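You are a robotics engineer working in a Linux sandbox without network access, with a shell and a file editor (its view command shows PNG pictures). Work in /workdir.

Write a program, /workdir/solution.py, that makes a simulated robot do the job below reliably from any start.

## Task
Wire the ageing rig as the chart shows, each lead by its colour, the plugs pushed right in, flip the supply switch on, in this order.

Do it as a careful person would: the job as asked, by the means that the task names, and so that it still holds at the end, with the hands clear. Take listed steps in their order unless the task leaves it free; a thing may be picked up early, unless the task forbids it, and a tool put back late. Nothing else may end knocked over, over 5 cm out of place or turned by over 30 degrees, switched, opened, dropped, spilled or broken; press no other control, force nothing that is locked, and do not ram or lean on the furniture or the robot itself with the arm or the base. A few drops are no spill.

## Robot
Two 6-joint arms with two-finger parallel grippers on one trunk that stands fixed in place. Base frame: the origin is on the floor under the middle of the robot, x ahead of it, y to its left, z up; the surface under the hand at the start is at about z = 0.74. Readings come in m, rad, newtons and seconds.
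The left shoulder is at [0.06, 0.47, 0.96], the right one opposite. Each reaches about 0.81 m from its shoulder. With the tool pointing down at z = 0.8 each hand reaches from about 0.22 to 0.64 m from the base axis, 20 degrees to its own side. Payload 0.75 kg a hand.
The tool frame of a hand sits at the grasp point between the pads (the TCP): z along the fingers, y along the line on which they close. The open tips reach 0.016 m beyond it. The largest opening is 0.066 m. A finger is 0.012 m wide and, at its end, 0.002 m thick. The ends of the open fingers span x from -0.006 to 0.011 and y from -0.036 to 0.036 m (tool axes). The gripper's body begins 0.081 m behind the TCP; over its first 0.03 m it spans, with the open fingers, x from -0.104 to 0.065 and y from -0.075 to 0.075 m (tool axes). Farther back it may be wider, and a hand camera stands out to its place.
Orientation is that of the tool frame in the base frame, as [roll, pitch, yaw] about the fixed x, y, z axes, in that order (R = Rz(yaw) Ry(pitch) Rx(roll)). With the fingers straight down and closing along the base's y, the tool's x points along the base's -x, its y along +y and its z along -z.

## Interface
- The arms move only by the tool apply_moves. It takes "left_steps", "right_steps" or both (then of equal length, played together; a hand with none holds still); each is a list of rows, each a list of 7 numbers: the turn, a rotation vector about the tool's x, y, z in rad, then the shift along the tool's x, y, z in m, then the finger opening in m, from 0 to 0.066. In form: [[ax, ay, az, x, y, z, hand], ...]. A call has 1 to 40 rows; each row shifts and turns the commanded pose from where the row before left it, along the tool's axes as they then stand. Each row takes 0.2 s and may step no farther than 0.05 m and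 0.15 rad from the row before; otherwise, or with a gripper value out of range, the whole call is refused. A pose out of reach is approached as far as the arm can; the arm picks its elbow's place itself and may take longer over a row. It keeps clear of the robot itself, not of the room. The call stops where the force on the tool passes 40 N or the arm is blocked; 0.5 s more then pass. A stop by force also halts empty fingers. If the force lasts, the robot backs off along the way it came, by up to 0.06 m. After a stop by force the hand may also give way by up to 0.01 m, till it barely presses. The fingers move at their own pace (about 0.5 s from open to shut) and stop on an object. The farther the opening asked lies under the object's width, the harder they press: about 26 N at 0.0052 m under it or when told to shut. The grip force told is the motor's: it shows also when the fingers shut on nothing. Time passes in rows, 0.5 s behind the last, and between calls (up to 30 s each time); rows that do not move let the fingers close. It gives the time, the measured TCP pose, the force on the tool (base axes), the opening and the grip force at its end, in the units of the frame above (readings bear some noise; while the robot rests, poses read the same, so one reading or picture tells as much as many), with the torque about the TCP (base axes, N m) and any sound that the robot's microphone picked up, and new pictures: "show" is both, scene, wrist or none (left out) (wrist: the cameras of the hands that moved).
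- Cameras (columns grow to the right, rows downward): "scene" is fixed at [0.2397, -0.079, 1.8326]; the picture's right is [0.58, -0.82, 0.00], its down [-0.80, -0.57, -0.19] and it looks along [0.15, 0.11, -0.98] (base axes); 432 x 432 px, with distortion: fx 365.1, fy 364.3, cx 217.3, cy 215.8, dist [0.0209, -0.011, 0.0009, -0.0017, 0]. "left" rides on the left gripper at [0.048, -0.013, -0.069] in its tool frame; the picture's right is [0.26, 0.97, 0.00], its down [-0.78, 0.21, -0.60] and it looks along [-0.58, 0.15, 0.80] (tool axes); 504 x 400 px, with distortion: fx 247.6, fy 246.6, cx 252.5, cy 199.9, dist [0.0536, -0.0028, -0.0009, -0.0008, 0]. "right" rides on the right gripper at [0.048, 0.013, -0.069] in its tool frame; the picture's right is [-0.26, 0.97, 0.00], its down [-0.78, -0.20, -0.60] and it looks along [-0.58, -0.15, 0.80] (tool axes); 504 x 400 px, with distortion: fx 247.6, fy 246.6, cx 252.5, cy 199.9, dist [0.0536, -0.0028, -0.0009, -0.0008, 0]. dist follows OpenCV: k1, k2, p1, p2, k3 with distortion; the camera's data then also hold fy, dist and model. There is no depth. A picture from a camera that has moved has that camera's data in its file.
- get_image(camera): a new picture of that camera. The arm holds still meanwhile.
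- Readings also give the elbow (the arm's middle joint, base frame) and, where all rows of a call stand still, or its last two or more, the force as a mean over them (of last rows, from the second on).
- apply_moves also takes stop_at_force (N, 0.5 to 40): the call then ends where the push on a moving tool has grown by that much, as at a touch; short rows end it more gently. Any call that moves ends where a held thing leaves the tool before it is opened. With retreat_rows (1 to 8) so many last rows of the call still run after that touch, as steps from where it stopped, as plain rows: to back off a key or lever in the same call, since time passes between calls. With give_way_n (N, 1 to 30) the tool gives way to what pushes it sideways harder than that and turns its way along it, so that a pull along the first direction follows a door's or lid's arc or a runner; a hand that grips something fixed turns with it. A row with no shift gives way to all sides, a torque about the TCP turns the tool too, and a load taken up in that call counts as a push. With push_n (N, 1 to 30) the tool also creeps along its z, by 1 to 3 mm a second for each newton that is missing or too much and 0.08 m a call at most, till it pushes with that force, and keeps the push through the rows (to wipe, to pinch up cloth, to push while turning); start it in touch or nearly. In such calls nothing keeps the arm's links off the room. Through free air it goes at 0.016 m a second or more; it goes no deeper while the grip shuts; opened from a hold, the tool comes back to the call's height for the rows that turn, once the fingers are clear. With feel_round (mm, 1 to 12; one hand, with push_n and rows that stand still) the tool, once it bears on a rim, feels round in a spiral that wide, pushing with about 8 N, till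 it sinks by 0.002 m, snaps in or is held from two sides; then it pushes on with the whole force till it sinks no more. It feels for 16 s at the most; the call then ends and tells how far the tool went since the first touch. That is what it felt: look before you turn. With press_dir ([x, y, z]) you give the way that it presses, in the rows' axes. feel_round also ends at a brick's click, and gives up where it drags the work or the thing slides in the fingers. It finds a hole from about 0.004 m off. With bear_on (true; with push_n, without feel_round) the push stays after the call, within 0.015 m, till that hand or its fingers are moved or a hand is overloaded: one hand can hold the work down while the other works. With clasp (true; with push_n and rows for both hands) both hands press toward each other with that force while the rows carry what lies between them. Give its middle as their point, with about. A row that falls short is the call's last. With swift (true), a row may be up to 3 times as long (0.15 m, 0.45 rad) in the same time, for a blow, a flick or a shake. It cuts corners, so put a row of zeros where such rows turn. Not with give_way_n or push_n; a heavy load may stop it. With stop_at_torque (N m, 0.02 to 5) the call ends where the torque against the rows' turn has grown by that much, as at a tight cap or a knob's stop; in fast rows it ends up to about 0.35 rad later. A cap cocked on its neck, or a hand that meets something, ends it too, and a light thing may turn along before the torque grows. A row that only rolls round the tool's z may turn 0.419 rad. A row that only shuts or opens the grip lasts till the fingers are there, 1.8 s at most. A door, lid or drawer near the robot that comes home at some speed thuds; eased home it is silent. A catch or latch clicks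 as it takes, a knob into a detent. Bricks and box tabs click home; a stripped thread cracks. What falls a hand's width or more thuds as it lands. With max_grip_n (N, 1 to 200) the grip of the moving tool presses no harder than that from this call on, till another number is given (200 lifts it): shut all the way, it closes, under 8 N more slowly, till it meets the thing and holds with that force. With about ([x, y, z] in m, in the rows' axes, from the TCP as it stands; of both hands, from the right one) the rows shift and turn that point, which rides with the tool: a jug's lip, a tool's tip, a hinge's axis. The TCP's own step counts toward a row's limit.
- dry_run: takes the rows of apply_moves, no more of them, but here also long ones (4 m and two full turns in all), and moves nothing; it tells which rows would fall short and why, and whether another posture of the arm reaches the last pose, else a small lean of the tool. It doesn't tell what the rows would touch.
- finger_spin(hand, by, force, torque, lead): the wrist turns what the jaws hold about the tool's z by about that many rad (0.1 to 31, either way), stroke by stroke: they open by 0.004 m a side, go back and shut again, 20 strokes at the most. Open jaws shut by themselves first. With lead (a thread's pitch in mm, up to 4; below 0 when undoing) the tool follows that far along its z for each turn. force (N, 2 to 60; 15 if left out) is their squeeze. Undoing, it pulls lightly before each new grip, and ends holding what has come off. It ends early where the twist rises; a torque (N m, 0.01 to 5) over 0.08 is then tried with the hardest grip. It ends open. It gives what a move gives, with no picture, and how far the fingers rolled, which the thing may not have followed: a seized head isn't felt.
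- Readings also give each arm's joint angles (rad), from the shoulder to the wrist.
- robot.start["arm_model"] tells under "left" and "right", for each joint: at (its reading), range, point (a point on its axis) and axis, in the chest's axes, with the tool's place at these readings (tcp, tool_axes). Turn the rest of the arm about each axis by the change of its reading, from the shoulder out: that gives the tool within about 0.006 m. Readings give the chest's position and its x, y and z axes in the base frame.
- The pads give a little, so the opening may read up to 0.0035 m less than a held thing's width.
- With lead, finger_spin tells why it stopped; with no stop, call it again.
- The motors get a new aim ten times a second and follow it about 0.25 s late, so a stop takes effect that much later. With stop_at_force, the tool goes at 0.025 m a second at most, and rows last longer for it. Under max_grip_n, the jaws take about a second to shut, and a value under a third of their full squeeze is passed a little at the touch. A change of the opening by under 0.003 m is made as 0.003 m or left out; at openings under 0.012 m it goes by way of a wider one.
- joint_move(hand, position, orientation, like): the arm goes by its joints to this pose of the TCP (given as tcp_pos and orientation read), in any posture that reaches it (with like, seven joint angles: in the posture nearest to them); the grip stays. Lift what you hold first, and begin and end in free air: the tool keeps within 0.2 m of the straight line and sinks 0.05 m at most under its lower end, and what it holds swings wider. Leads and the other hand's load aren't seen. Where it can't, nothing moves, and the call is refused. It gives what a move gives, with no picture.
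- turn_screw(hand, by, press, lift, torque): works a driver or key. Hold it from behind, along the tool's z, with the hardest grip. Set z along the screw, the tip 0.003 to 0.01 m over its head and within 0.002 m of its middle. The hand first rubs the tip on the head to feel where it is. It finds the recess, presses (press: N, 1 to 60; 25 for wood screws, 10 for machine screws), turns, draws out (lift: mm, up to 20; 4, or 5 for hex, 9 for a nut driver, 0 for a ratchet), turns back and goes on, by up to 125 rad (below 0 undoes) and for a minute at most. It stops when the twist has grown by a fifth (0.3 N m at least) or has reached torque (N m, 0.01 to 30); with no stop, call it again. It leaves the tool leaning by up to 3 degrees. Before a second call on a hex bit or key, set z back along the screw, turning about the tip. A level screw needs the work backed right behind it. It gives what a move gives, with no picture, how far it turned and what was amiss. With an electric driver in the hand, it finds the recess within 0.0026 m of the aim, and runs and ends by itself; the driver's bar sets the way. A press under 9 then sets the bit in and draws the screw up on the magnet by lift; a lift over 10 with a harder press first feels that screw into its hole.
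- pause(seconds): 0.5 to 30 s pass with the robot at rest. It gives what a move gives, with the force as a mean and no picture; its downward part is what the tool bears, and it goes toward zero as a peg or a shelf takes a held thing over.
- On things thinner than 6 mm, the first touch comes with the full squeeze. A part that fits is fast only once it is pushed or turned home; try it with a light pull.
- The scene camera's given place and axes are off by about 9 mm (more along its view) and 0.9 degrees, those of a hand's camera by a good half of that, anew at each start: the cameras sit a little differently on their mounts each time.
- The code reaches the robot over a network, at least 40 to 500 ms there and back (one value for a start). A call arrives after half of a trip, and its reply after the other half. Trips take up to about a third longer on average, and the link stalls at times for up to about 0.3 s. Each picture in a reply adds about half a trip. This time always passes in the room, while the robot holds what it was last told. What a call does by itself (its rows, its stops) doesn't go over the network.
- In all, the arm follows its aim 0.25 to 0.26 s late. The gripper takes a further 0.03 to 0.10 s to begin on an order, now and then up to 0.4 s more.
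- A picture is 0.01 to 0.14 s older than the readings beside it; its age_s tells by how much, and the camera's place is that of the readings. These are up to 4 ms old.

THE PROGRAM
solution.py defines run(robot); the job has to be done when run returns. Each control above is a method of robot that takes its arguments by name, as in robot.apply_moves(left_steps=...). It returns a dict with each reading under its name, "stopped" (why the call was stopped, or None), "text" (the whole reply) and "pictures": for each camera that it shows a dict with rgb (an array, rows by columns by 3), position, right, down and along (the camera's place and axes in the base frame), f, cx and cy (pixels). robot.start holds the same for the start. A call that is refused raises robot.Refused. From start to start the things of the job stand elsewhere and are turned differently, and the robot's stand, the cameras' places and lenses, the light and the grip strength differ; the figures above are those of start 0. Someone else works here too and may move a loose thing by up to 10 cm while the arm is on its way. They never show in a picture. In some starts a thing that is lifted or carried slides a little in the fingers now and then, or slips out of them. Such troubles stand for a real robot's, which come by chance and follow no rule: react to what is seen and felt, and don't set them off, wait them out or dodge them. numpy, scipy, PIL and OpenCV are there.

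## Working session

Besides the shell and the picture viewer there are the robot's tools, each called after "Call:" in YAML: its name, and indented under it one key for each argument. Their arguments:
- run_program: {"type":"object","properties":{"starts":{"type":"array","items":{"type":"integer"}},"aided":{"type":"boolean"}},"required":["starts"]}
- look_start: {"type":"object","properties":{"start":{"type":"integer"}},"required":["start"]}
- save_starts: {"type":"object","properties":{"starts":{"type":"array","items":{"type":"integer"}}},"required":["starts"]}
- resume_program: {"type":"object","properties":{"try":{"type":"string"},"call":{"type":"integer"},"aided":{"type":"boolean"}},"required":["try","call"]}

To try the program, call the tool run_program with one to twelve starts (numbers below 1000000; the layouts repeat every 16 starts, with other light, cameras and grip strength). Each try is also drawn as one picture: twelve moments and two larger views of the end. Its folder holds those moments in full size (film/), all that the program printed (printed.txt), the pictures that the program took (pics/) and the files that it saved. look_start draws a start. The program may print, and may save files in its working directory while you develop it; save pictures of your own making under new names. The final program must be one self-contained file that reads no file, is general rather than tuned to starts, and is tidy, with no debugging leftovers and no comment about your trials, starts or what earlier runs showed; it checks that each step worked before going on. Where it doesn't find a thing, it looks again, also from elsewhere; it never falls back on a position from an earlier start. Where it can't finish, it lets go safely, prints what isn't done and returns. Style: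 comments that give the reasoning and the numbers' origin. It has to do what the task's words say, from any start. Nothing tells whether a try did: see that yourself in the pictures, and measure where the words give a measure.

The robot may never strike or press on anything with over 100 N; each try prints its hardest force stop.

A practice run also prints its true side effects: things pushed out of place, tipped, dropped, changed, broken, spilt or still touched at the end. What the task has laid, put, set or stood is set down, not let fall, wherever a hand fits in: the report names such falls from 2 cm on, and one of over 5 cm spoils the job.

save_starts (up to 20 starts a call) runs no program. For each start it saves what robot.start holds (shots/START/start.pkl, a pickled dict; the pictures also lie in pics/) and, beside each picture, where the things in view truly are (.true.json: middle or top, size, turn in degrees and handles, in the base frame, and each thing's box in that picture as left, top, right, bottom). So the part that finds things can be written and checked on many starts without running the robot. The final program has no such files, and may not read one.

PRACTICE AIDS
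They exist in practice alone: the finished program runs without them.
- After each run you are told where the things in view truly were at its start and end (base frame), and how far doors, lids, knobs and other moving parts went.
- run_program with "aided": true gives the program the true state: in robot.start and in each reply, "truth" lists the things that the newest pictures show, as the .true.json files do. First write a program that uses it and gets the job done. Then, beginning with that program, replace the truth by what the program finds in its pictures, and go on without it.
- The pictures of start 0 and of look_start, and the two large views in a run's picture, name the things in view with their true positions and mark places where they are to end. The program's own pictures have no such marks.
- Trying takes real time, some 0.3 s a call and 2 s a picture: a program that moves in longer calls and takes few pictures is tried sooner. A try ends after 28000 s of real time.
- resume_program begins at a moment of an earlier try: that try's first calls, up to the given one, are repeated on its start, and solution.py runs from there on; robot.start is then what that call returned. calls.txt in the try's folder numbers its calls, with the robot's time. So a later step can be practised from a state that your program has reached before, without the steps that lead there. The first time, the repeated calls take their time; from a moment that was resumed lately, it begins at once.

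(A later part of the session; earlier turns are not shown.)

View /workdir/runs/012_start48/film.png

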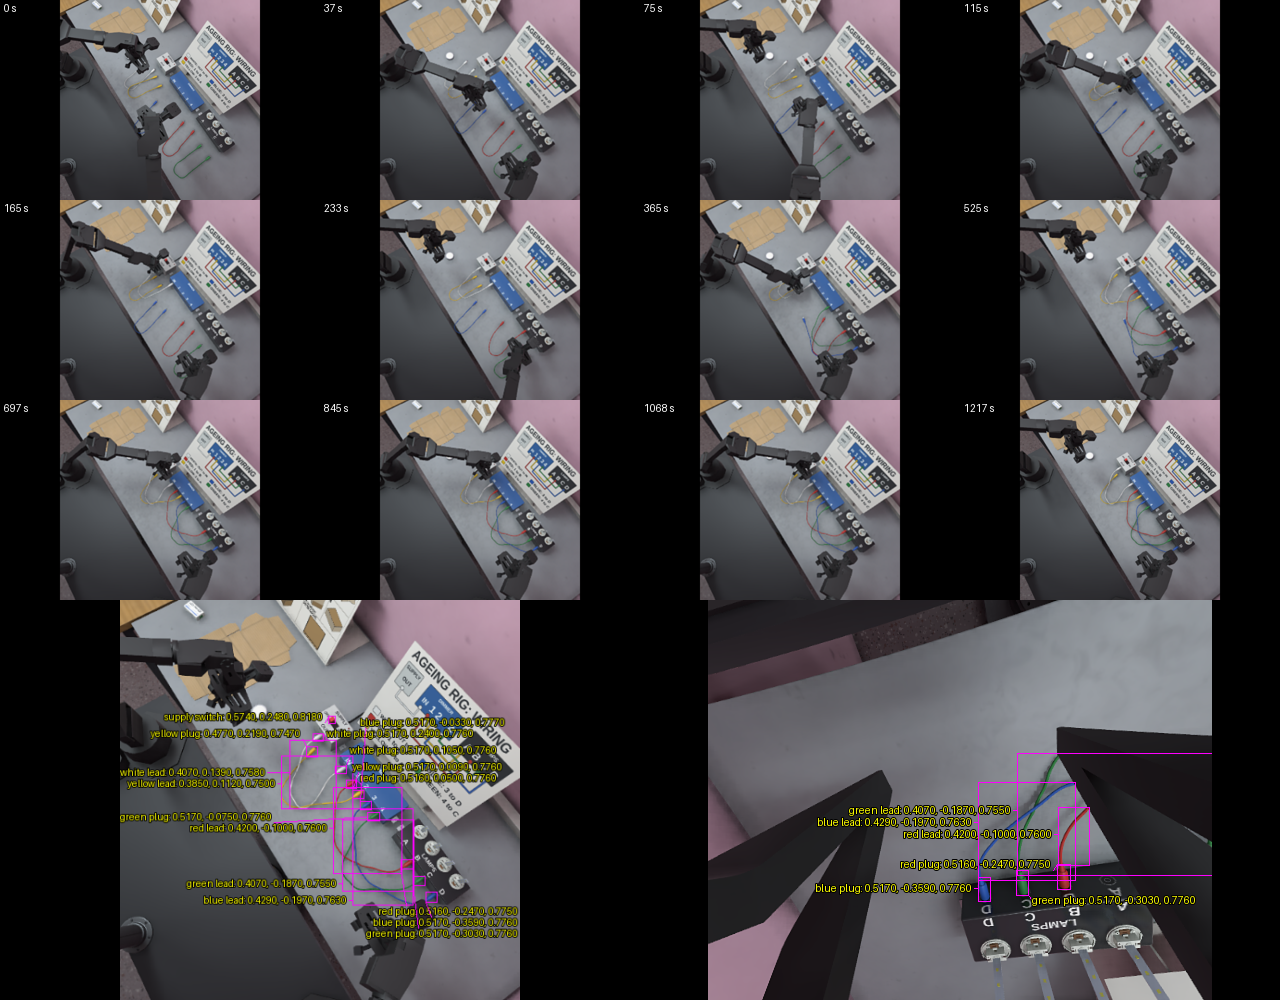

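```bash
cd /workdir && wc -l src/*.py && cat src/60_plan.py
```

```text
  125 src/10_head.py
  243 src/20_arm.py
  153 src/30_rig.py
   50 src/40_see.py
  204 src/50_leads.py
  191 src/60_plan.py
  475 src/70_job.py
 1441 total
# ---------------------------------------------------------------- planning grips and places

def lattice(corners, counts):
    """Points all through a solid with eight corners, given in block()'s order."""
    shares = np.array(list(itertools.product(*(np.linspace(0, 1, count) for count in counts))))
    weights = np.prod(abs(shares[:, None] - list(itertools.product((1, 0), repeat=3))), axis=2)
    return weights @ corners


# The gripper's body from the robot's description, its camera, and a finger, in the tool frame.
HAND_POINTS = np.r_[lattice(block((-104, 65), (-75, 75), (-81, -111)), (9, 9, 2)),
                    lattice(block((30, 70), (-30, 30), (-64, -81)), (3, 3, 2))]
FINGER_POINTS = lattice(FINGER, (9, 3, 5))
# What the hand keeps out of, with some mm to spare: the boxes, the lamps that stand on the
# last one, and the chart behind them.
KEEP_OUT = [block((-3, 90), (-505, 195), (-50, 76)), block((58, 90), (-485, -275), (0, 156)),
            block((98, 500), (-900, 900), (0, 900))]


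def has_room(hand, opening, taken):
    """Whether the hand keeps clear of the rig, the plugs in it and, but for its fingers, the table."""
    body = carry(hand, HAND_POINTS)
    finger = FINGER_POINTS + opening / 2 * Y
    points = np.r_[body, carry(hand, finger), carry(hand, finger * [1, -1, 1])]
    solids = KEEP_OUT + [SOCKETS[socket] + block((-38, 0), (-9, 9), (-50, 9)) for socket in taken]
    return body[:, 2].min() > 30 * MM and not any(
        ((points > solid[0]) & (points < solid[-1])).all(axis=1).any() for solid in solids)


def hand_at(arm, handle, tilt, roll, opening, clearance):
    """The hand's pose with its fingers' ends astride a handle (a plug or a piece of cable) and
    their lowest corner this far above the table. Positive roll leans it toward its shoulder."""
    hand = posture(np.zeros(3), bearing(handle[:3, 0]), tilt, -arm.sign * roll)
    ends = carry(hand, np.r_[FINGER[:2] + opening / 2 * Y, FINGER[:2] - opening / 2 * Y])
    place = carry(handle, -MM * X) - ends.mean(axis=0)
    return shifted(hand, [place[0], place[1], clearance - ends[:, 2].min()])


def hand_when_home(arm, socket, hold, spare=0.04):
    """The hand's pose at which a plug with this pose in it is home, or None where the arm
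    cannot take that. A round plug may go in rolled, which lengthens the arm's reach."""
    options = []
    for roll in (0, 10, -10, 20, 30):
        hand = seated(socket) @ twist([0, 0, 0, np.radians(-arm.sign * roll), 0, 0]) @ inv(hold)
        ease = arm.ease(hand)
        if ease > spare and has_room(hand, 2 * PLUG_RADIUS, []):
            options.append((min(ease, 0.2) - 0.004 * abs(roll), hand))
    return max(options, key=lambda option: option[0])[1] if options else None


def grips(arm, handle, opening, taken, clearance=1.2 * MM, tilts=(22, 18, 30), rolls=(0, 10, -10)):
    """The hand's poses that can take a handle from above, the best first. A tilt of 22 degrees
    keeps the gripper's body off the lamps when the plug goes in."""
    for tilt, roll in itertools.product(tilts, rolls):
        hand = hand_at(arm, handle, tilt, roll, opening, clearance)
        if can_come_down(arm, hand, opening, taken):
            yield hand


def can_come_down(arm, hand, opening, taken):
    return has_room(hand, opening, taken) and arm.ease(hand) > 0 and arm.ease(shifted(hand, 0.05 * Z)) > -0.05


def grip_to_insert(arm, plug, socket, opening, taken):
    """A grip on a loose plug that also serves to push it into its socket, or None."""
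    return next((hand for hand in grips(arm, plug, opening, taken)
                 if hand_when_home(arm, socket, held(hand, plug)) is not None), None)


def held(hand, plug):
    """A plug's pose in a hand that has shut on it: the fingers centre and align it."""
    hold = inv(hand) @ plug
    axis = hold[:3, 0] * [1, 0, 1] / norm(hold[[0, 2], 0])
    return frame(hold[:3, 3] * [1, 0, 1], np.c_[axis, Y, np.cross(axis, Y)])


LEAD_LENGTH = 0.41  # between the plugs' sleeves
LEAD_SPAN = 0.37    # it is too stiff to be pulled straighter than this


class Surroundings:
    """A loose plug with the cable behind it and all other parts of leads near it."""

    def __init__(self, survey, colour, plug):
        self.survey, self.plug = survey, plug
        points, indices = survey.cloud(plug[:3, 3])
        own, low = indices == COLOURS.index(colour), points[:, 2] < 18 * MM
        self.tail = trace_tail(plug, points[own & low])
        # What is higher hangs over the plug, unless two views see it just in line with the plug.
        in_line = sum(self.covers(eye + (points - eye) * (eye[2] - 5 * MM) / (eye[2] - points[:, 2:]))
                      for eye in (sight.view.eye[:3, 3] for sight in survey.sights))
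        self.others = points[~(own & (low & self.covers(points) | (in_line >= 2)))]

    def covers(self, points):
        """Which points lie on the plug or its cable, seen from above."""
        inside = (abs(carry(inv(self.plug), points) + 5 * MM * X) < [0.025, 0.01, 1]).all(axis=1)
        for piece in self.tail:
            inside |= (abs(carry(inv(piece), points)) < [0.008, 0.006, 1]).all(axis=1)
        return inside

    def room_beside(self, handle, half_length, above=-1.0):
        """How far to either side of a handle no other lead lies or hangs."""
        points = abs(carry(inv(handle), self.others[self.others[:, 2] > above]))
        return np.sort(np.r_[points[points[:, 0] < half_length, 1], [0.05] * 3])[2]  # two may be stray

    def opening_for(self, handle):
        """The widest useful opening at which the fingers' ends (12 by 2 mm) come down freely. A
        lead that came between them would be carried along and pulled out of its socket."""
        return min(2 * (self.room_beside(handle, 9 * MM) - 2.5 * MM), 24 * MM)

    def way_out(self):
        """How far the plug has to be drawn back before it is lifted, to leave behind what lies on its nose."""
        return (22 if self.room_beside(self.plug @ frame(17 * MM * X), 9 * MM) < 8 * MM else 6) * MM

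    def places(self, handle, socket, anchor, least):
        """Poses to lay the plug down in, the best first: near but at least this far away, free
        of other leads, facing the rig and within the lead's length of its other end."""
        options = []
        for x, y, degrees in itertools.product(np.arange(-0.22, -0.06, 0.015), np.arange(-0.5, 0.2, 0.015),
                                               range(-75, 76, 15)):
            place = lying((x, y), degrees)
            if anchor is not None and norm(carry(place, -SHOULDER * X) - anchor) > LEAD_SPAN:
                continue
            way = gap(handle, place @ inv(self.plug) @ handle)
            length = norm(way[:2])
            # The cable swings about a point some 0.13 m behind the plug. Any other turn springs back.
            swing = np.arctan(carry(inv(self.plug), place[:3, 3])[1] / 0.13)
            cost = (length + 3 * max(least - length, 0) + 0.08 * abs(way[5] - swing)
                    + 0.0002 * abs(degrees) + 0.1 * abs(y - SOCKETS[socket][1]))
            if length < 0.12 and self.survey.shows(place):
                path = lying(handle[:3, 3] + way[:3] / 2, bearing(way))
                cost -= 8 * min(self.room_beside(place, 28 * MM), 26 * MM)
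                cost += 8 * max(8 * MM - self.room_beside(path, length / 2, above=12 * MM), 0)
            else:
                cost -= 8 * 14 * MM  # unseen ground counts as fairly free
            options.append((cost, place))
        return [place for _, place in sorted(options, key=lambda option: option[0])]


# ---------------------------------------------------------------- the order of the plugs

def cable_route(a, b):
    """Roughly the bow in which a lead lies between two plugs, as a cubic curve."""
    ends = [carry(plug, -23 * MM * X) for plug in (a, b)]
    bulge = 0.6 * np.sqrt(max(LEAD_LENGTH ** 2 - norm(ends[0] - ends[1]) ** 2, 0.01))
    t = np.linspace(0, 1, 60)[:, None]
    return ((1 - t) ** 3 * ends[0] + 3 * t * (1 - t) ** 2 * (ends[0] - bulge * a[:3, 0])
            + 3 * t * t * (1 - t) * (ends[1] - bulge * b[:3, 0]) + t ** 3 * ends[1])


def best_order(plugs, mates, done, failures):
    """The order in which to bring these loose plugs to their sockets so that as few as possible
    lie under a cable when their turn comes. Short ways and untroubled sockets come early."""

    def pose(socket, is_in):
        if is_in:
            return seated(socket)
        # A plug that has not been seen lies beside its mate, most likely.
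        return plugs[socket] if socket in plugs else shifted(
            plugs.get(mates[socket], seated(mates[socket])), 0.075 * np.sign(SOCKETS[socket] - SOCKETS[mates[socket]]))

    @functools.cache
    def cover(socket, end, end_is_in, mate_is_in):
        route = cable_route(pose(end, end_is_in), pose(mates[end], mate_is_in))[:30]  # this end's half
        doubt = 0.025 if end_is_in or mate_is_in else 0.015
        return np.exp(-(norm((route - plugs[socket][:3, 3])[:, :2], axis=1).min() / doubt) ** 2)

    @functools.cache
    def strain(socket):
        """What speaks against a lead's first end going here. A lead that is laid across itself
        curls up, and one that is spread wide drags its other plug about."""
        span = SOCKETS[socket] - pose(mates[socket], False)[:3, 3]
        spread = span[1] * np.sign(SOCKETS[socket] - SOCKETS[mates[socket]])[1]
        return 3 * (spread < 0.015) + 5 * max(norm(span) - 0.28, 0)

    @functools.cache
    def rest(taken):
        options = []
        for socket in sorted(plugs.keys() - taken):
            cost, order = rest(taken | {socket})
            cost += sum(cover(socket, end, end in taken, mates[end] in taken) for end in mates if end != socket)
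            cost += 0 if mates[socket] in taken else strain(socket)
            # The supply's lead comes first, or a neighbour that is linked with it drags it far off.
            cost += len(order) * (0.05 * norm(plugs[socket][:3, 3] - SOCKETS[socket])
                                  + 1.5 * (failures[socket] // 2) - 2 * (socket in ("OUT", "IN")))
            options.append((cost, [socket] + order))
        return min(options, default=(0, []))

    return rest(frozenset(done))[1]
```

```bash
cd /workdir && cat src/70_job.py | head -420
```

```text
# ---------------------------------------------------------------- handling plugs

class Mishap(Exception):
    """A step went wrong in a way that another try can mend."""


def go(arm, *goals, **options):
    if not arm.move(*goals, **options):
        raise Mishap(f"a move fell short ({arm.reply['stopped'] or 'out of reach'})")


def risen(arm, height=0.1):
    """The hand's pose, raised till its fingers are above all leads."""
    hand = arm.hand()
    return shifted(hand, max(height - hand[2, 3], 0) * Z)


def lower(arm, hand):
    """Come straight down to a pose. Each move corrects the one before, to within 1 mm."""
    for height in (18, 5, 0):
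        go(arm, shifted(hand, height * MM * Z), step=0.012)
    if apart(arm.hand(), hand) > MM:
        go(arm, hand)


def shut(arm, widths):
    """Shut the fingers, without leaning on the table, and check what they hold by its width."""
    arm.send([arm.q], grip=0, rest=3)
    if not widths[0] < arm.opening < widths[1]:
        raise Mishap(f"the fingers shut to {arm.opening / MM:.1f} mm")


PLUG_WIDTHS, CABLE_WIDTHS = (9.5 * MM, 13.5 * MM), (0.7 * MM, 6 * MM)
CARRY_HEIGHT = 54 * MM  # passes over the seated plugs' cables, yet a slip is a fall of under 5 cm


def lift_out(arm, plug, back):
    """Draw the plug that was just taken back along the table, and lift it to be carried."""
    backed = shifted(arm.hand(), -back * plug[:3, 0])
    go(arm, shifted(backed, 5 * MM * Z), shifted(backed, (CARRY_HEIGHT - PLUG_RADIUS) * Z), step=0.012)


def lay_down(arm, hand):
    """Carry what is held on a level to above this pose of the hand, set it down and let go."""
    go(arm, shifted(hand, (arm.hand() - hand)[2, 3] * Z), step=0.02)
    go(arm, shifted(hand, 6 * MM * Z), step=0.015)
    go(arm, shifted(hand, 1.5 * MM * Z))
    let_go(arm)


def let_go(arm):
    """Open only as far as needed, so as not to catch a neighbour, and rise clear. Fingers that
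    are held back by a lead come down again and turn to unwind it."""
    arm.send([arm.q], grip=max(arm.opening + 8 * MM, 14 * MM), rest=2)
    low = arm.hand()
    for turn in (0, 0.7, -0.7, 1.4, -1.4):
        hand = shifted(low, 3 * MM * Z, turn * Z)
        if turn == 0 or has_room(hand, arm.grip, []):
            if arm.move(hand, shifted(hand, max(0.1 - hand[2, 3], 0) * Z), step=0.02):
                return


def push(arm, goal, point, direction, forces):
    """Press along the straight line through the hand's pose goal, at a point, and tell whether
    something snapped. Each step is a force (N) and a radius by which the aim circles. The joints
    are springs, so each is aimed ahead by its share of the load; plain moves would press askew."""
    free = np.where(np.linalg.solve(arm.jacobian(arm.q), np.r_[direction, 0, 0, 0]) > 0, LAG_FORTH, LAG_BACK)
    trim = 0.0  # makes up for the hand's rising under the load

    def aim(force, aside=0.0):
        hand = arm.hand()
        depth = (hand - goal)[:3, 3] @ direction + MM
        q = arm.joints_for(shifted(goal, depth * direction + trim * Z + aside), arm.q)
        if q is None:
            raise Mishap("the push leads out of reach")
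        ahead, across = (arm.jacobian(q).T @ np.r_[way, np.cross(point - hand[:3, 3], way)]
                         for way in (direction, np.cross(Z, direction)))
        torques = force * ahead
        # Beyond 8 N m the first joint trails so far that the robot takes the arm for blocked.
        # The rest of the force is then applied along the arm.
        torques -= across * (torques[0] - np.clip(torques[0], -8, 8)) / across[0]
        return q + free + torques / STIFFNESS

    snapped = False
    for force, radius in forces:
        target = aim(force)
        circle = [aim(force, radius * (0.6 * np.sin(angle) * Y - np.cos(angle) * Z))
                  for angle in np.radians(range(0, 361, 45)) if radius]
        done = arm.send([(arm.q + arm.lag + target) / 2, *circle, target], rest=1)
        snapped |= arm.heard("snap")
        note("push", force, radius, gap(goal, arm.hand()) * 1e3, arm.force)
        if not done or snapped and force >= 15:  # under less, a plug stops short of its seat after the snap
            break
        if force > 3:
            trim = np.clip(trim - 0.5 * (arm.hand() - goal)[2, 3], -3 * MM, 3 * MM)
    arm.send([arm.q + arm.lag / 2, arm.q], rest=1)
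    return snapped or arm.heard("snap")


# Plugs snap home at 15 to 20 N. The first steps are gentle, to let the pin centre itself.
PLUG_PUSH = [(force, 0) for force in (3, 6, 10, 15, 19, 22)]
WRIGGLE = [(18, 2 * MM), (21, 3.5 * MM)]


def insert(arm, socket, colour, hold, failures):
    """Carry the held plug to its socket and push it in."""
    home, hand = hand_when_home(arm, socket, hold), arm.hand()
    if home is None:
        raise Mishap("this grip doesn't reach the socket")
    go(arm, shifted(hand, min(-0.085 - hand[0, 3], 0) * X),
       shifted(home, -0.065 * X + (CARRY_HEIGHT - SOCKET_HEIGHT) * Z), step=0.025)

    # The plug may have slid or tipped in the fingers, so measure how it sits now.
    view = arm.look(shifted(home, -0.045 * X + 4 * MM * Z), step=0.012)
    if arm.opening < PLUG_WIDTHS[0]:
        raise Mishap("the plug has slipped out of the fingers")
    sights, expected = [LeadView(view)], view.hand @ hold
    level, tipped = (fit_plug(sights, colour, expected, spread, in_hand=True)
                     for spread in ((1, 0.4, 1, 0, 0, 1), (1.5, 0.4, 2, 0, 8, 1)))
    # The freer fit gains this much contrast even on a plug that hasn't tipped.
    plug, contrast = tipped if tipped[1] - level[1] > (0.12 if colour == "white" else 0.03) else level
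    slide = gap(expected, plug)
    note("hold", contrast, slide * 1e3, arm.opening)
    home = hand_when_home(arm, socket, held(view.hand, plug), spare=-0.03)
    if home is None or slide[0] < -5 * MM or contrast < 0.3:
        raise Mishap("the plug doesn't sit right in the fingers")

    # A pin that comes in high jams sooner than one that comes in low. A new try aims a little differently.
    home = shifted(home, (-0.3, 1, -1.3)[failures % 3] * MM * Z)
    for before in (9, 4, 0.5, -3):  # the hole's mouth is about 3 mm deep
        go(arm, shifted(home, -(PIN_LENGTH + before * MM) * X), step=0.008, rest=1)
        note("enter", before, gap(home, arm.hand())[:3] * 1e3)
    if not push(arm, home, SOCKETS[socket], X, PLUG_PUSH + WRIGGLE):
        # A new grip gets home a plug that sticks, but one that is let go barely in falls out.
        if (home - arm.hand())[0, 3] > 0.45 * PIN_LENGTH:
            raise Mishap("the plug didn't go in")


def leave_socket(arm):
    arm.send([], grip=22 * MM, rest=3)
    arm.move(shifted(arm.hand(), -0.04 * arm.hand()[:3, 2]), step=0.02)


def standing_out(arm, socket, colour, aside):
    """How far a plug of this colour stands out of the socket beyond its seat; None if there is none."""
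    above = max((posture(SOCKETS[socket] + [-0.035, aside, 0.06], 0, 15, -arm.sign * roll) for roll in (0, 10, 20, 30)),
                key=lambda hand: min(arm.ease(hand), 0.1))
    sight = LeadView(arm.look(risen(arm, 0.085), above, grip=WIDE_OPEN))
    fits = [fit_plug([sight], colour, shifted(seated(socket), -out * X), (2, 1, 0, 0, 0, 2)) for out in (0, 6 * MM)]
    plug, contrast = max(fits, key=lambda fit: fit[1])
    note("standing", socket, contrast, (seated(socket) - plug)[0, 3] * 1e3)
    if contrast < 0.25:  # an empty socket gives under 0.2
        return None
    # The rear end sways with the cable, so measure where the nose's top ends against the black socket.
    nose = SOCKETS[socket] + min(plug[0, 3] + SHOULDER - 1.5 * MM, 0) * X + 5.2 * MM * Z
    strip = grid(nose - MM * (3 * X + 1.5 * Y), 0.1 * MM * X, 0.5 * MM * Y, 60, 7)
    brightness = sight.view.sample(strip).max(axis=2).mean(axis=0)
    drops = np.maximum(brightness[:-8] - brightness[8:], 0.01) ** 4
    out = 0.7 * MM - np.average(strip[0, 4:-4, 0], weights=drops)  # zero when home, to within 0.3 mm
    note("nose", socket, out * 1e3)
    return out


def press_home(arm, socket, out):
    """Take a plug that sticks part of the way in its socket, and push it the rest."""
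    plug = lying((0, 0), 0)
    home = hand_when_home(arm, socket, held(hand_at(arm, plug, 22, 0, 0, MM), plug))
    if home is None:
        raise Mishap("the socket is out of reach")
    hand = shifted(home, -out * X)
    go(arm, risen(arm), shifted(hand, 0.04 * Z), grip=22 * MM)
    lower(arm, hand)
    shut(arm, PLUG_WIDTHS)
    push(arm, home, SOCKETS[socket], X, PLUG_PUSH[1:] + WRIGGLE[:1])
    leave_socket(arm)


# ---------------------------------------------------------------- the supply switch

KNOB_HEIGHT, KNOB_TRAVEL = 80 * MM, 16 * MM


def find_knob(arm):
    """The middle of the red knob on the supply's top."""
    top = grid(np.array([0.01, 0.1, KNOB_HEIGHT]), 0.5 * MM * Y, 0.5 * MM * X, 140, 120)
    for y, tilt in ((0.145, 25), (0.13, 30), (0.16, 20)):
        sight = LeadView(arm.look(risen(arm, 0.13), posture([-0.01, y, 0.14], 0, tilt), grip=WIDE_OPEN))
        red = (sight.label(top) == COLOURS.index("red")).astype(np.uint8)
        count, blobs, sizes, _ = cv2.connectedComponentsWithStats(red)
        areas = sizes[1:, cv2.CC_STAT_AREA] * 0.25
        note("knob", areas)
        if count > 1 and areas.max() > 80:  # mm2; the pilot lamp beside it is much smaller
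            return top[blobs == 1 + areas.argmax()].mean(axis=0)
    raise Stuck("the supply switch was not found")


def switch_on(arm):
    """Slide the knob to its right, where the top says ON, with the inside of a finger."""
    for attempt in range(4):
        knob = find_knob(arm)
        note("knob", knob)
        # Its slot is centred over OUT. The picture is good to about 1 mm.
        if knob[1] < SOCKETS["OUT"][1] - KNOB_TRAVEL / 2 + (0.5 + attempt) * MM:
            return
        if attempt < 3:
            hand = shifted(hand_at(arm, frame(knob), 35, 0, 0, KNOB_HEIGHT - 4 * MM), -9 * MM * Y)
            try:
                go(arm, shifted(hand, 0.035 * Z), grip=40 * MM)
                lower(arm, hand)
                go(arm, shifted(hand, -4 * MM * Y), step=2 * MM)
                # It clicks at 4 N, a little short of its end.
                push(arm, hand, knob, -Y, [(force, 0) for force in (1, 2, 3, 4, 5, 7, 9 + 2 * attempt)])
                arm.move(shifted(arm.hand(), 6 * MM * Y))
            except Mishap as mishap:
                print(f"supply switch: {mishap}")
    raise Stuck("the supply switch didn't go over")


# ---------------------------------------------------------------- the job

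class Job:
    def __init__(self, robot):
        self.left, self.right = self.arms = Arm(robot, "left"), Arm(robot, "right")
        self.working = self.right  # the arm that isn't parked
        self.chart = {}
        self.done = set()                              # sockets with their plug right in
        self.loose = {colour: [] for colour in COLOURS}  # where loose plugs were last seen, the plainest first
        self.lookouts = itertools.cycle((-0.2, -0.26, -0.17))
        self.failures = Counter()
        self.in_doubt = False

    def park(self, arm):
        side = posture(np.array([0.3, 0.33 * arm.sign, 0.98]) - arm.origin, 0, -15)
        return any(arm.move(risen(arm, 0.15), side, grip=WIDE_OPEN) for _ in range(2))

    def use(self, arm):
        """One arm works at a time while the other waits at its side."""
        if arm is not self.working:
            if not self.park(self.working):
                raise Stuck(f"the {self.working.side} arm doesn't get out of the way")
            self.working = arm
        return arm

    def by_nearness(self, point):
        return sorted(self.arms, key=lambda arm: norm(carry(arm.base, arm.points[0]) - point))

    def mate(self, socket):
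        return next(other for other, colour in self.chart.items() if colour == self.chart[socket] and other != socket)

    def open_ends(self, colour):
        return [socket for socket, its in self.chart.items() if its == colour and socket not in self.done]

    # ----- looking

    def remember(self, survey):
        """Note the loose plugs that a survey shows, and forget those that it shows to be gone."""
        found = {colour: survey.plugs(colour) for colour in COLOURS if self.open_ends(colour)}
        for colour, sightings in found.items():
            for _, plug in sightings:
                self.forget(colour, plug)
            unseen = [sighting for sighting in self.loose[colour] if not survey.shows(sighting[1])]
            self.loose[colour] = sorted(sightings + unseen, key=lambda sighting: -sighting[0])
        return found

    def forget(self, colour, plug):
        self.loose[colour] = [sighting for sighting in self.loose[colour] if apart(sighting[1], plug) > 12 * MM]

    def overlook(self, arm, x=-0.2):
        """Look over this arm's half of the table."""
        spans = (-0.07, 0.04, 0.15) if arm is self.left else (-0.16, -0.25, -0.34, -0.43)
        self.use(arm)
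        self.remember(Survey([arm.look(risen(arm), posture([x, y, 0.2], 0, -15), grip=WIDE_OPEN) for y in spans],
                             self.done))
        note("loose", {c: [(round(float(s), 2), p[:2, 3].round(3), round(bearing(p[:3, 0]))) for s, p in ps] for c, ps in self.loose.items()})

    def search(self):
        """Look over the table, from other places each time, till a plug for some socket is known."""
        for x in itertools.islice(self.lookouts, 3):
            for arm in sorted(self.arms, key=lambda arm: arm is not self.working):
                self.overlook(arm, x)
            if self.pairs():
                return
        raise Stuck("no more loose plugs are to be seen")

    def survey(self, arm, plug):
        """Three views of a plug and its cable from above, 24 degrees apart. They all lean toward
        the shoulder as far as the arm's reach requires."""
        spot = carry(plug, -0.02 * X)
        spot[0] = min(spot[0], -0.07)
        axis = heading(bearing(carry(arm.base, arm.points[0]) - spot) + 90)
        hands = max(([shifted(posture(spot, 0, tilt, roll), 0, lean * axis) @ frame([0.015, 0, -0.135])
                      for tilt, roll in ((-10, 12), (-10, -12), (11, 0))] for lean in np.radians((0, 8, 16, 24, 32))),
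                    key=lambda hands: min(0.03, *map(arm.ease, hands)))
        self.use(arm)
        return Survey([arm.look(risen(arm), hand, grip=WIDE_OPEN) for hand in hands], self.done)

    # ----- choosing

    def pairs(self):
        """The loose plug for each open socket, as far as known: a lead's left plug goes left."""
        plugs = {}
        for colour, sightings in self.loose.items():
            loose = [plug for _, plug in sightings]
            plugs.update(min((list(zip(sockets, loose)) for sockets in itertools.permutations(self.open_ends(colour))),
                             key=lambda pairs: sum((SOCKETS[socket][1] - plug[1, 3]) ** 2 for socket, plug in pairs)))
        return plugs

    def choose(self):
        """The socket to do next, and its plug."""
        if not self.pairs():
            self.search()
        plugs = self.pairs()
        order = best_order(plugs, {socket: self.mate(socket) for socket in self.chart}, self.done, self.failures)
        note("order", *order)
        return order[0], plugs[order[0]]

    # ----- wiring

    def take(self, arm, colour, plug, hand, opening, widths):
        """Grip a plug or its cable. A last look from just above, in the posture of the grip,
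        corrects the aim and shows whether the plug is still there. Gives its pose."""
        view = arm.look(risen(arm), shifted(hand, 0.08 * Z), shifted(hand, 0.055 * Z), grip=opening)
        seen, contrast = fit_plug([LeadView(view)], colour, plug, (1.5, 1.5, 0, 0, 0, 2))
        note("take", contrast, gap(plug, seen) * 1e3)
        if widths is PLUG_WIDTHS:
            if contrast < 0.25 or apart(plug, seen) > 5 * MM:
                raise Mishap("the plug is no longer where it was")
            hand, plug = seen @ inv(plug) @ hand, seen
        lower(arm, hand)
        note("down", gap(hand, arm.hand()) * 1e3, arm.force)
        shut(arm, widths)
        return plug

    def connect(self, socket, plug, moves):
        """One try to bring a plug into its socket or, where other leads or the arms' reach
        don't allow that, to a better place. Gives the plug's new pose if it is still loose."""
        colour, failures = self.chart[socket], self.failures[socket]
        # The farther arm presses less well, so it doesn't get every try.
        pushers = self.by_nearness(SOCKETS[socket])[:2 - failures % 2]
        able = [arm for arm in pushers if grip_to_insert(arm, plug, socket, 20 * MM, []) is not None]
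        near = [arm for arm in self.by_nearness(plug[:3, 3]) if arm.ease(posture(plug[:3, 3] - 0.03 * X, 0, 20)) > 0]
        arm = able[0] if able else near[failures % len(near)] if near else self.by_nearness(plug[:3, 3])[0]
        survey = self.survey(arm, plug)
        found = [other for _, other in self.remember(survey)[colour] if apart(plug, other) < 35 * MM]
        if not found:
            print(f"{colour} lead to {socket}: the plug isn't where it was seen")
            self.forget(colour, plug)
            if socket not in self.pairs():
                self.search()
            return self.pairs().get(socket)
        plug = min(found, key=lambda other: apart(plug, other))
        around = Surroundings(survey, colour, plug)
        opening = around.opening_for(plug)
        note("connect", socket, arm.side, plug[:3, 3], bearing(plug[:3, 0]), len(found), opening, len(around.tail))
        keep("around", around)
        hand = grip_to_insert(arm, plug, socket, opening, self.done) if arm in pushers and opening > 17 * MM else None
        if hand is None:
            return self.move_aside(arm, around, socket, pushers, moves)

        plug = self.take(arm, colour, plug, hand, opening, PLUG_WIDTHS)
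        start = arm.hand()
        try:
            lift_out(arm, plug, around.way_out())
            insert(arm, socket, colour, held(start, shifted(plug, 0.5 * MM * Z)), failures)
        except Mishap:
            if arm.opening > CABLE_WIDTHS[0]:
                backed = shifted(arm.hand(), min(-0.07 - arm.hand()[0, 3], 0) * X)
                arm.move(backed, shifted(backed, (CARRY_HEIGHT - PLUG_RADIUS + start[2, 3] - backed[2, 3]) * Z), step=0.012)
                lay_down(arm, shifted(start, 2 * MM * Z - around.way_out() * plug[:3, 0]))
            raise
        leave_socket(arm)
        self.forget(colour, plug)
        self.settle(socket, arm)
        return None

    def move_aside(self, arm, around, socket, pushers, moves):
        """Take a plug, or else its cable, where the fingers find room, and lay it down where an
        arm can take it for its socket. Gives its new pose."""
        colour, plug = self.chart[socket], around.plug
        anchor = carry(seated(self.mate(socket)), -SHOULDER * X) if self.mate(socket) in self.done else None
        # Each handle with its width, the least opening that gets round it, and the fingers' height.
        handles = [(plug, PLUG_WIDTHS, 17 * MM, 1.2 * MM)] + [(piece, CABLE_WIDTHS, 13 * MM, 0) for piece in around.tail[1:]]
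        for handle, widths, least, clearance in sorted(handles, key=lambda h: max(h[2] - around.opening_for(h[0]), 0)):
            opening = max(around.opening_for(handle), least)
            # A gap that is too tight is risked only after other tries have failed.
            if opening - around.opening_for(handle) > (2 + 6 * self.failures[socket]) * MM:
                break
            hands = [hand for turn in (0, np.pi) for hand in grips(
                arm, shifted(handle, 0, turn * Z), opening, self.done, clearance, (22, 8, -10, -25), (0, 15, -15))]
            for place in around.places(handle, socket, anchor, (15 + 10 * moves) * MM)[:400] if hands else []:
                # The pusher has to reach the plug even if it comes to rest 12 mm farther off.
                if any(grip_to_insert(pusher, shifted(place, -pusher.sign * 12 * MM * Y), socket, 24 * MM, self.done)
                       is not None for pusher in pushers):
                    for hand in hands:
                        there = place @ inv(plug) @ hand
                        if can_come_down(arm, there, opening, self.done):
                            note("aside", widths, opening, gap(plug, handle), place[:3, 3], bearing(place[:3, 0]))
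                            self.take(arm, colour, plug, hand, opening, widths)
                            if handle is plug:
                                lift_out(arm, plug, around.way_out())
                            else:  # a plug that is drawn by its cable stays low, to come out from under others
                                go(arm, shifted(hand, 10 * MM * Z))
                            lay_down(arm, there)
                            return place
        raise Mishap("no free grip on the plug or its cable is within reach")

    def settle(self, socket, arm=None):
        """Look at a socket, push a plug that stands out of it right in, and note the outcome."""
        near = self.by_nearness(SOCKETS[socket])[0]
        self.done.discard(socket)
        tolerance = MM  # the catch takes about 1.5 mm before the seat
        for aside in MM * np.array([0, 12, -12, 0]):
            out = standing_out(self.use(arm or near), socket, self.chart[socket], aside)
            if out is not None and out < tolerance:
                self.done.add(socket)
                return
            if out is not None:
                arm, tolerance, self.in_doubt = self.use(near), 1.4 * MM, True
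                press_home(arm, socket, out)
        raise Mishap(f"the plug isn't in socket {socket}")
```

```bash
cd /workdir && sed -n 420,480p src/70_job.py; cat off.py d15.py fn.sh dev.py build.sh
```

```text
        raise Mishap(f"the plug isn't in socket {socket}")

    def attempt(self, socket, step, *arguments):
        try:
            return step(socket, *arguments)
        except Mishap as mishap:
            print(f"{self.chart[socket]} lead to {socket}: {mishap}")
            self.failures[socket] += 1
            if self.working.grip == 0:
                let_go(self.working)
            return None

    def inspect(self):
        """Look at every plug that was put in: work on one lead can tug another's plug loose
        without a sound. If any had to be pressed, look again."""
        for _ in range(2):
            self.in_doubt = self.left.popped = self.right.popped = False
            for socket in sorted(self.done, key=lambda name: -self.working.sign * SOCKETS[name][1]):
                self.attempt(socket, self.settle)
            if not self.in_doubt:
                return

    def wire(self):
        tries = itertools.count()
        while len(self.done) < len(self.chart):
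            if next(tries) == 40:
                raise Stuck("too many tries have failed")
            socket, plug = self.choose()
            for moves in range(4):
                plug = self.attempt(socket, self.connect, plug, moves)
                if plug is None:
                    break
            else:
                self.failures[socket] += 1
            if self.left.popped or self.right.popped or len(self.done) == len(self.chart):
                self.inspect()

    def run(self):
        calibrate(self.use(self.left))
        self.chart = read_chart(self.left)
        self.overlook(self.left)
        calibrate(self.use(self.right))
        self.overlook(self.right)
        self.wire()
        switch_on(self.use(self.left))


def run(robot):
    job = Job(robot)
    try:
        job.run()
        print("All five leads are in as the chart shows, and the supply is on.")
    except (Stuck, robot.Refused) as reason:
        missing = ", ".join(socket for socket in SOCKETS if socket not in job.done) or "none"
        print(f"Not finished: {reason}. Sockets not wired: {missing}. The supply is not switched on.")
    job.park(job.working)
"""offline helpers: load src, replay logged replies"""
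import pickle,glob,sys,time,copy
src=''.join(open(f).read() for f in sorted(glob.glob('/workdir/src/*.py')))
open('/tmp/sol_all.py','w').write(src)
exec(compile(src,'/tmp/sol_all.py','exec'))
from mont import mont
def note(*a): print(*a)
def keep(*a): pass
np.set_printoptions(precision=4, suppress=True, linewidth=170)
ORG=np.array([.532,.105,.74])
class Fake:
    def __init__(s,start): s.start=start
def log(run): return pickle.load(open(f'runs/{run}/log.pkl','rb'))
def shot(n): return pickle.load(open(f'shots/{n}/start.pkl','rb'))
def view_of(arm,e):
    arm.read(e); return View(arm,e['pictures'][arm.side]['rgb'])
def bgr(a): return np.ascontiguousarray(np.clip(a,0,255).astype(np.uint8)[...,::-1]) if a.ndim==3 else cv2.cvtColor(np.clip(a,0,255).astype(np.uint8),cv2.COLOR_GRAY2BGR)
def log2(run):
    L=log(run)
    return L
def rgb_of(e,cam=None):
    r=e['pictures'][cam or e['side']]['rgb']
    return r if r.ndim==3 else cv2.imdecode(r,1)
def arms_of(L):
    st=dict(L[0]);return {s:Arm(Fake(st),s) for s in ('left','right')}
def view_at(L,A,i,cal=None):
    e=L[i];a=A[e['side']];c=L[i if cal is None else cal]['cal'][a.side]
    a.origin=c[0];a.adopt(c[1]);a.read(e);return View(a,rgb_of(e))
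def sheet(L,I,out='v/a.png',cols=4,scale=.8):
    ims=[]
    for i in I:
        if L[i]['side'] in L[i]['pictures']:
            im=bgr(rgb_of(L[i])[::-1,::-1]);cv2.putText(im,f"{i} {L[i]['tag']}",(5,25),0,.7,(0,255,255),2);ims.append(im)
    mont(ims,out,cols,scale)
PAL=np.array([[0,0,255],[0,220,255],[0,200,0],[255,60,0],[255,255,255],[110,110,110],[0,0,0]],np.uint8)
def plot_around(a,size=400,R=.13):
    a=a if isinstance(a,dict) else vars(a)
    im=np.full((size,size,3),60,np.uint8);c=a['plug'][:3,3];k=size/2/R
    px=lambda p:(int(size/2-(p[1]-c[1])*k),int(size/2-(p[0]-c[0])*k))
    cv2.line(im,px([0,1]),px([0,-1]),(200,200,200))
    for n,p in SOCKETS.items(): cv2.putText(im,n,px(p),0,.5,(255,255,255))
    for p in a['others']: cv2.circle(im,px(p),1,cv2.applyColorMap(np.uint8([[np.clip(p[2]*5000+30,0,255)]]),cv2.COLORMAP_JET)[0,0].tolist(),-1)
    cv2.polylines(im,[cv2.convexHull(np.array([px(p) for p in carry(a['plug'],np.r_[BODY,SLEEVE])]))],True,(255,255,255))
    for t in a['tail']: cv2.circle(im,px(t[:3,3]),2,(255,255,255))
    return im
from d2 import *
ims=[]
for arg in sys.argv[1:]:
    if 'start' in arg: run=arg;L=log(run);A=arms_of(L);continue
    i=int(arg);a=L[i]['around']
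    ims+= [topview(L,A,i,a['plug'][:3,3],.13,330),plot_around(a,330,.13)];cv2.putText(ims[-2],f"{run[9:]}:{i}",(5,20),0,.6,(255,0,255),2)
mont(ims,'v/a.png',6,1)
sel(){ awk -v a=$2 -v b=$3 '$1>=a && $1<=b' runs/$1/out.txt | cut -c1-${4:-130}; echo; }
# ======== development wrapper: logging only
import pickle, builtins, traceback, time, sys
LOG = []
_out = open('out.txt', 'w')
np.set_printoptions(precision=4, suppress=True, linewidth=200)
def dbg(*a): builtins.print(len(LOG) - 1, *a, file=_out, flush=True)
class Spy:
    def __init__(s, robot):
        s.r, s.start, s.Refused = robot, robot.start, robot.Refused
        s.keep(robot.start, 'start', None)
    def keep(s, r, tag, side):
        e = {k: v for k, v in r.items() if k != 'pictures'}
        e['pictures'] = {k: dict(v, rgb=cv2.imencode('.png', v['rgb'])[1]) for k, v in r.get('pictures', {}).items()}
        e['tag'], e['side'] = tag, side
        e['cal'] = {a.side: (a.origin, a.unknowns, a.lag) for a in ARMS}
        LOG.append(e)
    def apply_moves(s, **kw):
        r = s.r.apply_moves(**kw)
        f = sys._getframe(1); names = []
        while f and f.f_code.co_name != 'run':
            if f.f_code.co_name not in ('send', 'move', 'look'): names.append(f.f_code.co_name)
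            f = f.f_back
        s.keep(r, '<'.join(names[:2]), 'left' if 'left_steps' in kw else 'right')
        LOG[-1]['kw'] = kw
        extra = [l for l in r['text'].splitlines() if not l.startswith(('left', 'right', 'chest', 'clock', 'picture'))]
        if r['stopped'] or any('heard' in l or 'reach' in l for l in extra): dbg('  !!', r['clock'], r['stopped'], [l[:150] for l in extra])
        return r
    def __getattr__(s, n): return getattr(s.r, n)
ARMS = []
_init = Arm.__init__
def _init2(self, *a): _init(self, *a); ARMS.append(self)
Arm.__init__ = _init2
_run = run
def run(robot):
    try: _run(Spy(robot))
    except Exception:
        dbg(traceback.format_exc()); builtins.print(traceback.format_exc()[-600:])
    finally: pickle.dump(LOG, open('log.pkl', 'wb'))
def note(*a): dbg('t%.0f' % LOG[-1]['clock'], *[np.round(x, 3 if np.max(np.abs(x), initial=0) < .6 else 1) if isinstance(x, np.ndarray) else round(float(x), 4) if isinstance(x, (float, np.floating)) else x for x in a])
def keep(name, o): LOG[-1][name] = {k: v for k, v in vars(o).items() if k != 'survey'}
def print(*a): dbg('PRINT', *a); builtins.print(*a)
_choose = Job.choose
def _choose2(self):
    if LOG[-1]['clock'] > 1150: raise Stuck('dev time cap')
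    return _choose(self)
Job.choose = _choose2
#!/bin/bash
# build.sh dev|final
cd /workdir
if [ "$1" = final ]; then cat src/*.py | grep -v -E '^\s*(note|keep)\(' > solution.py; else cat src/*.py dev.py > solution.py; fi
python3 -c "import ast;ast.parse(open('solution.py').read())" && wc -l solution.py
```

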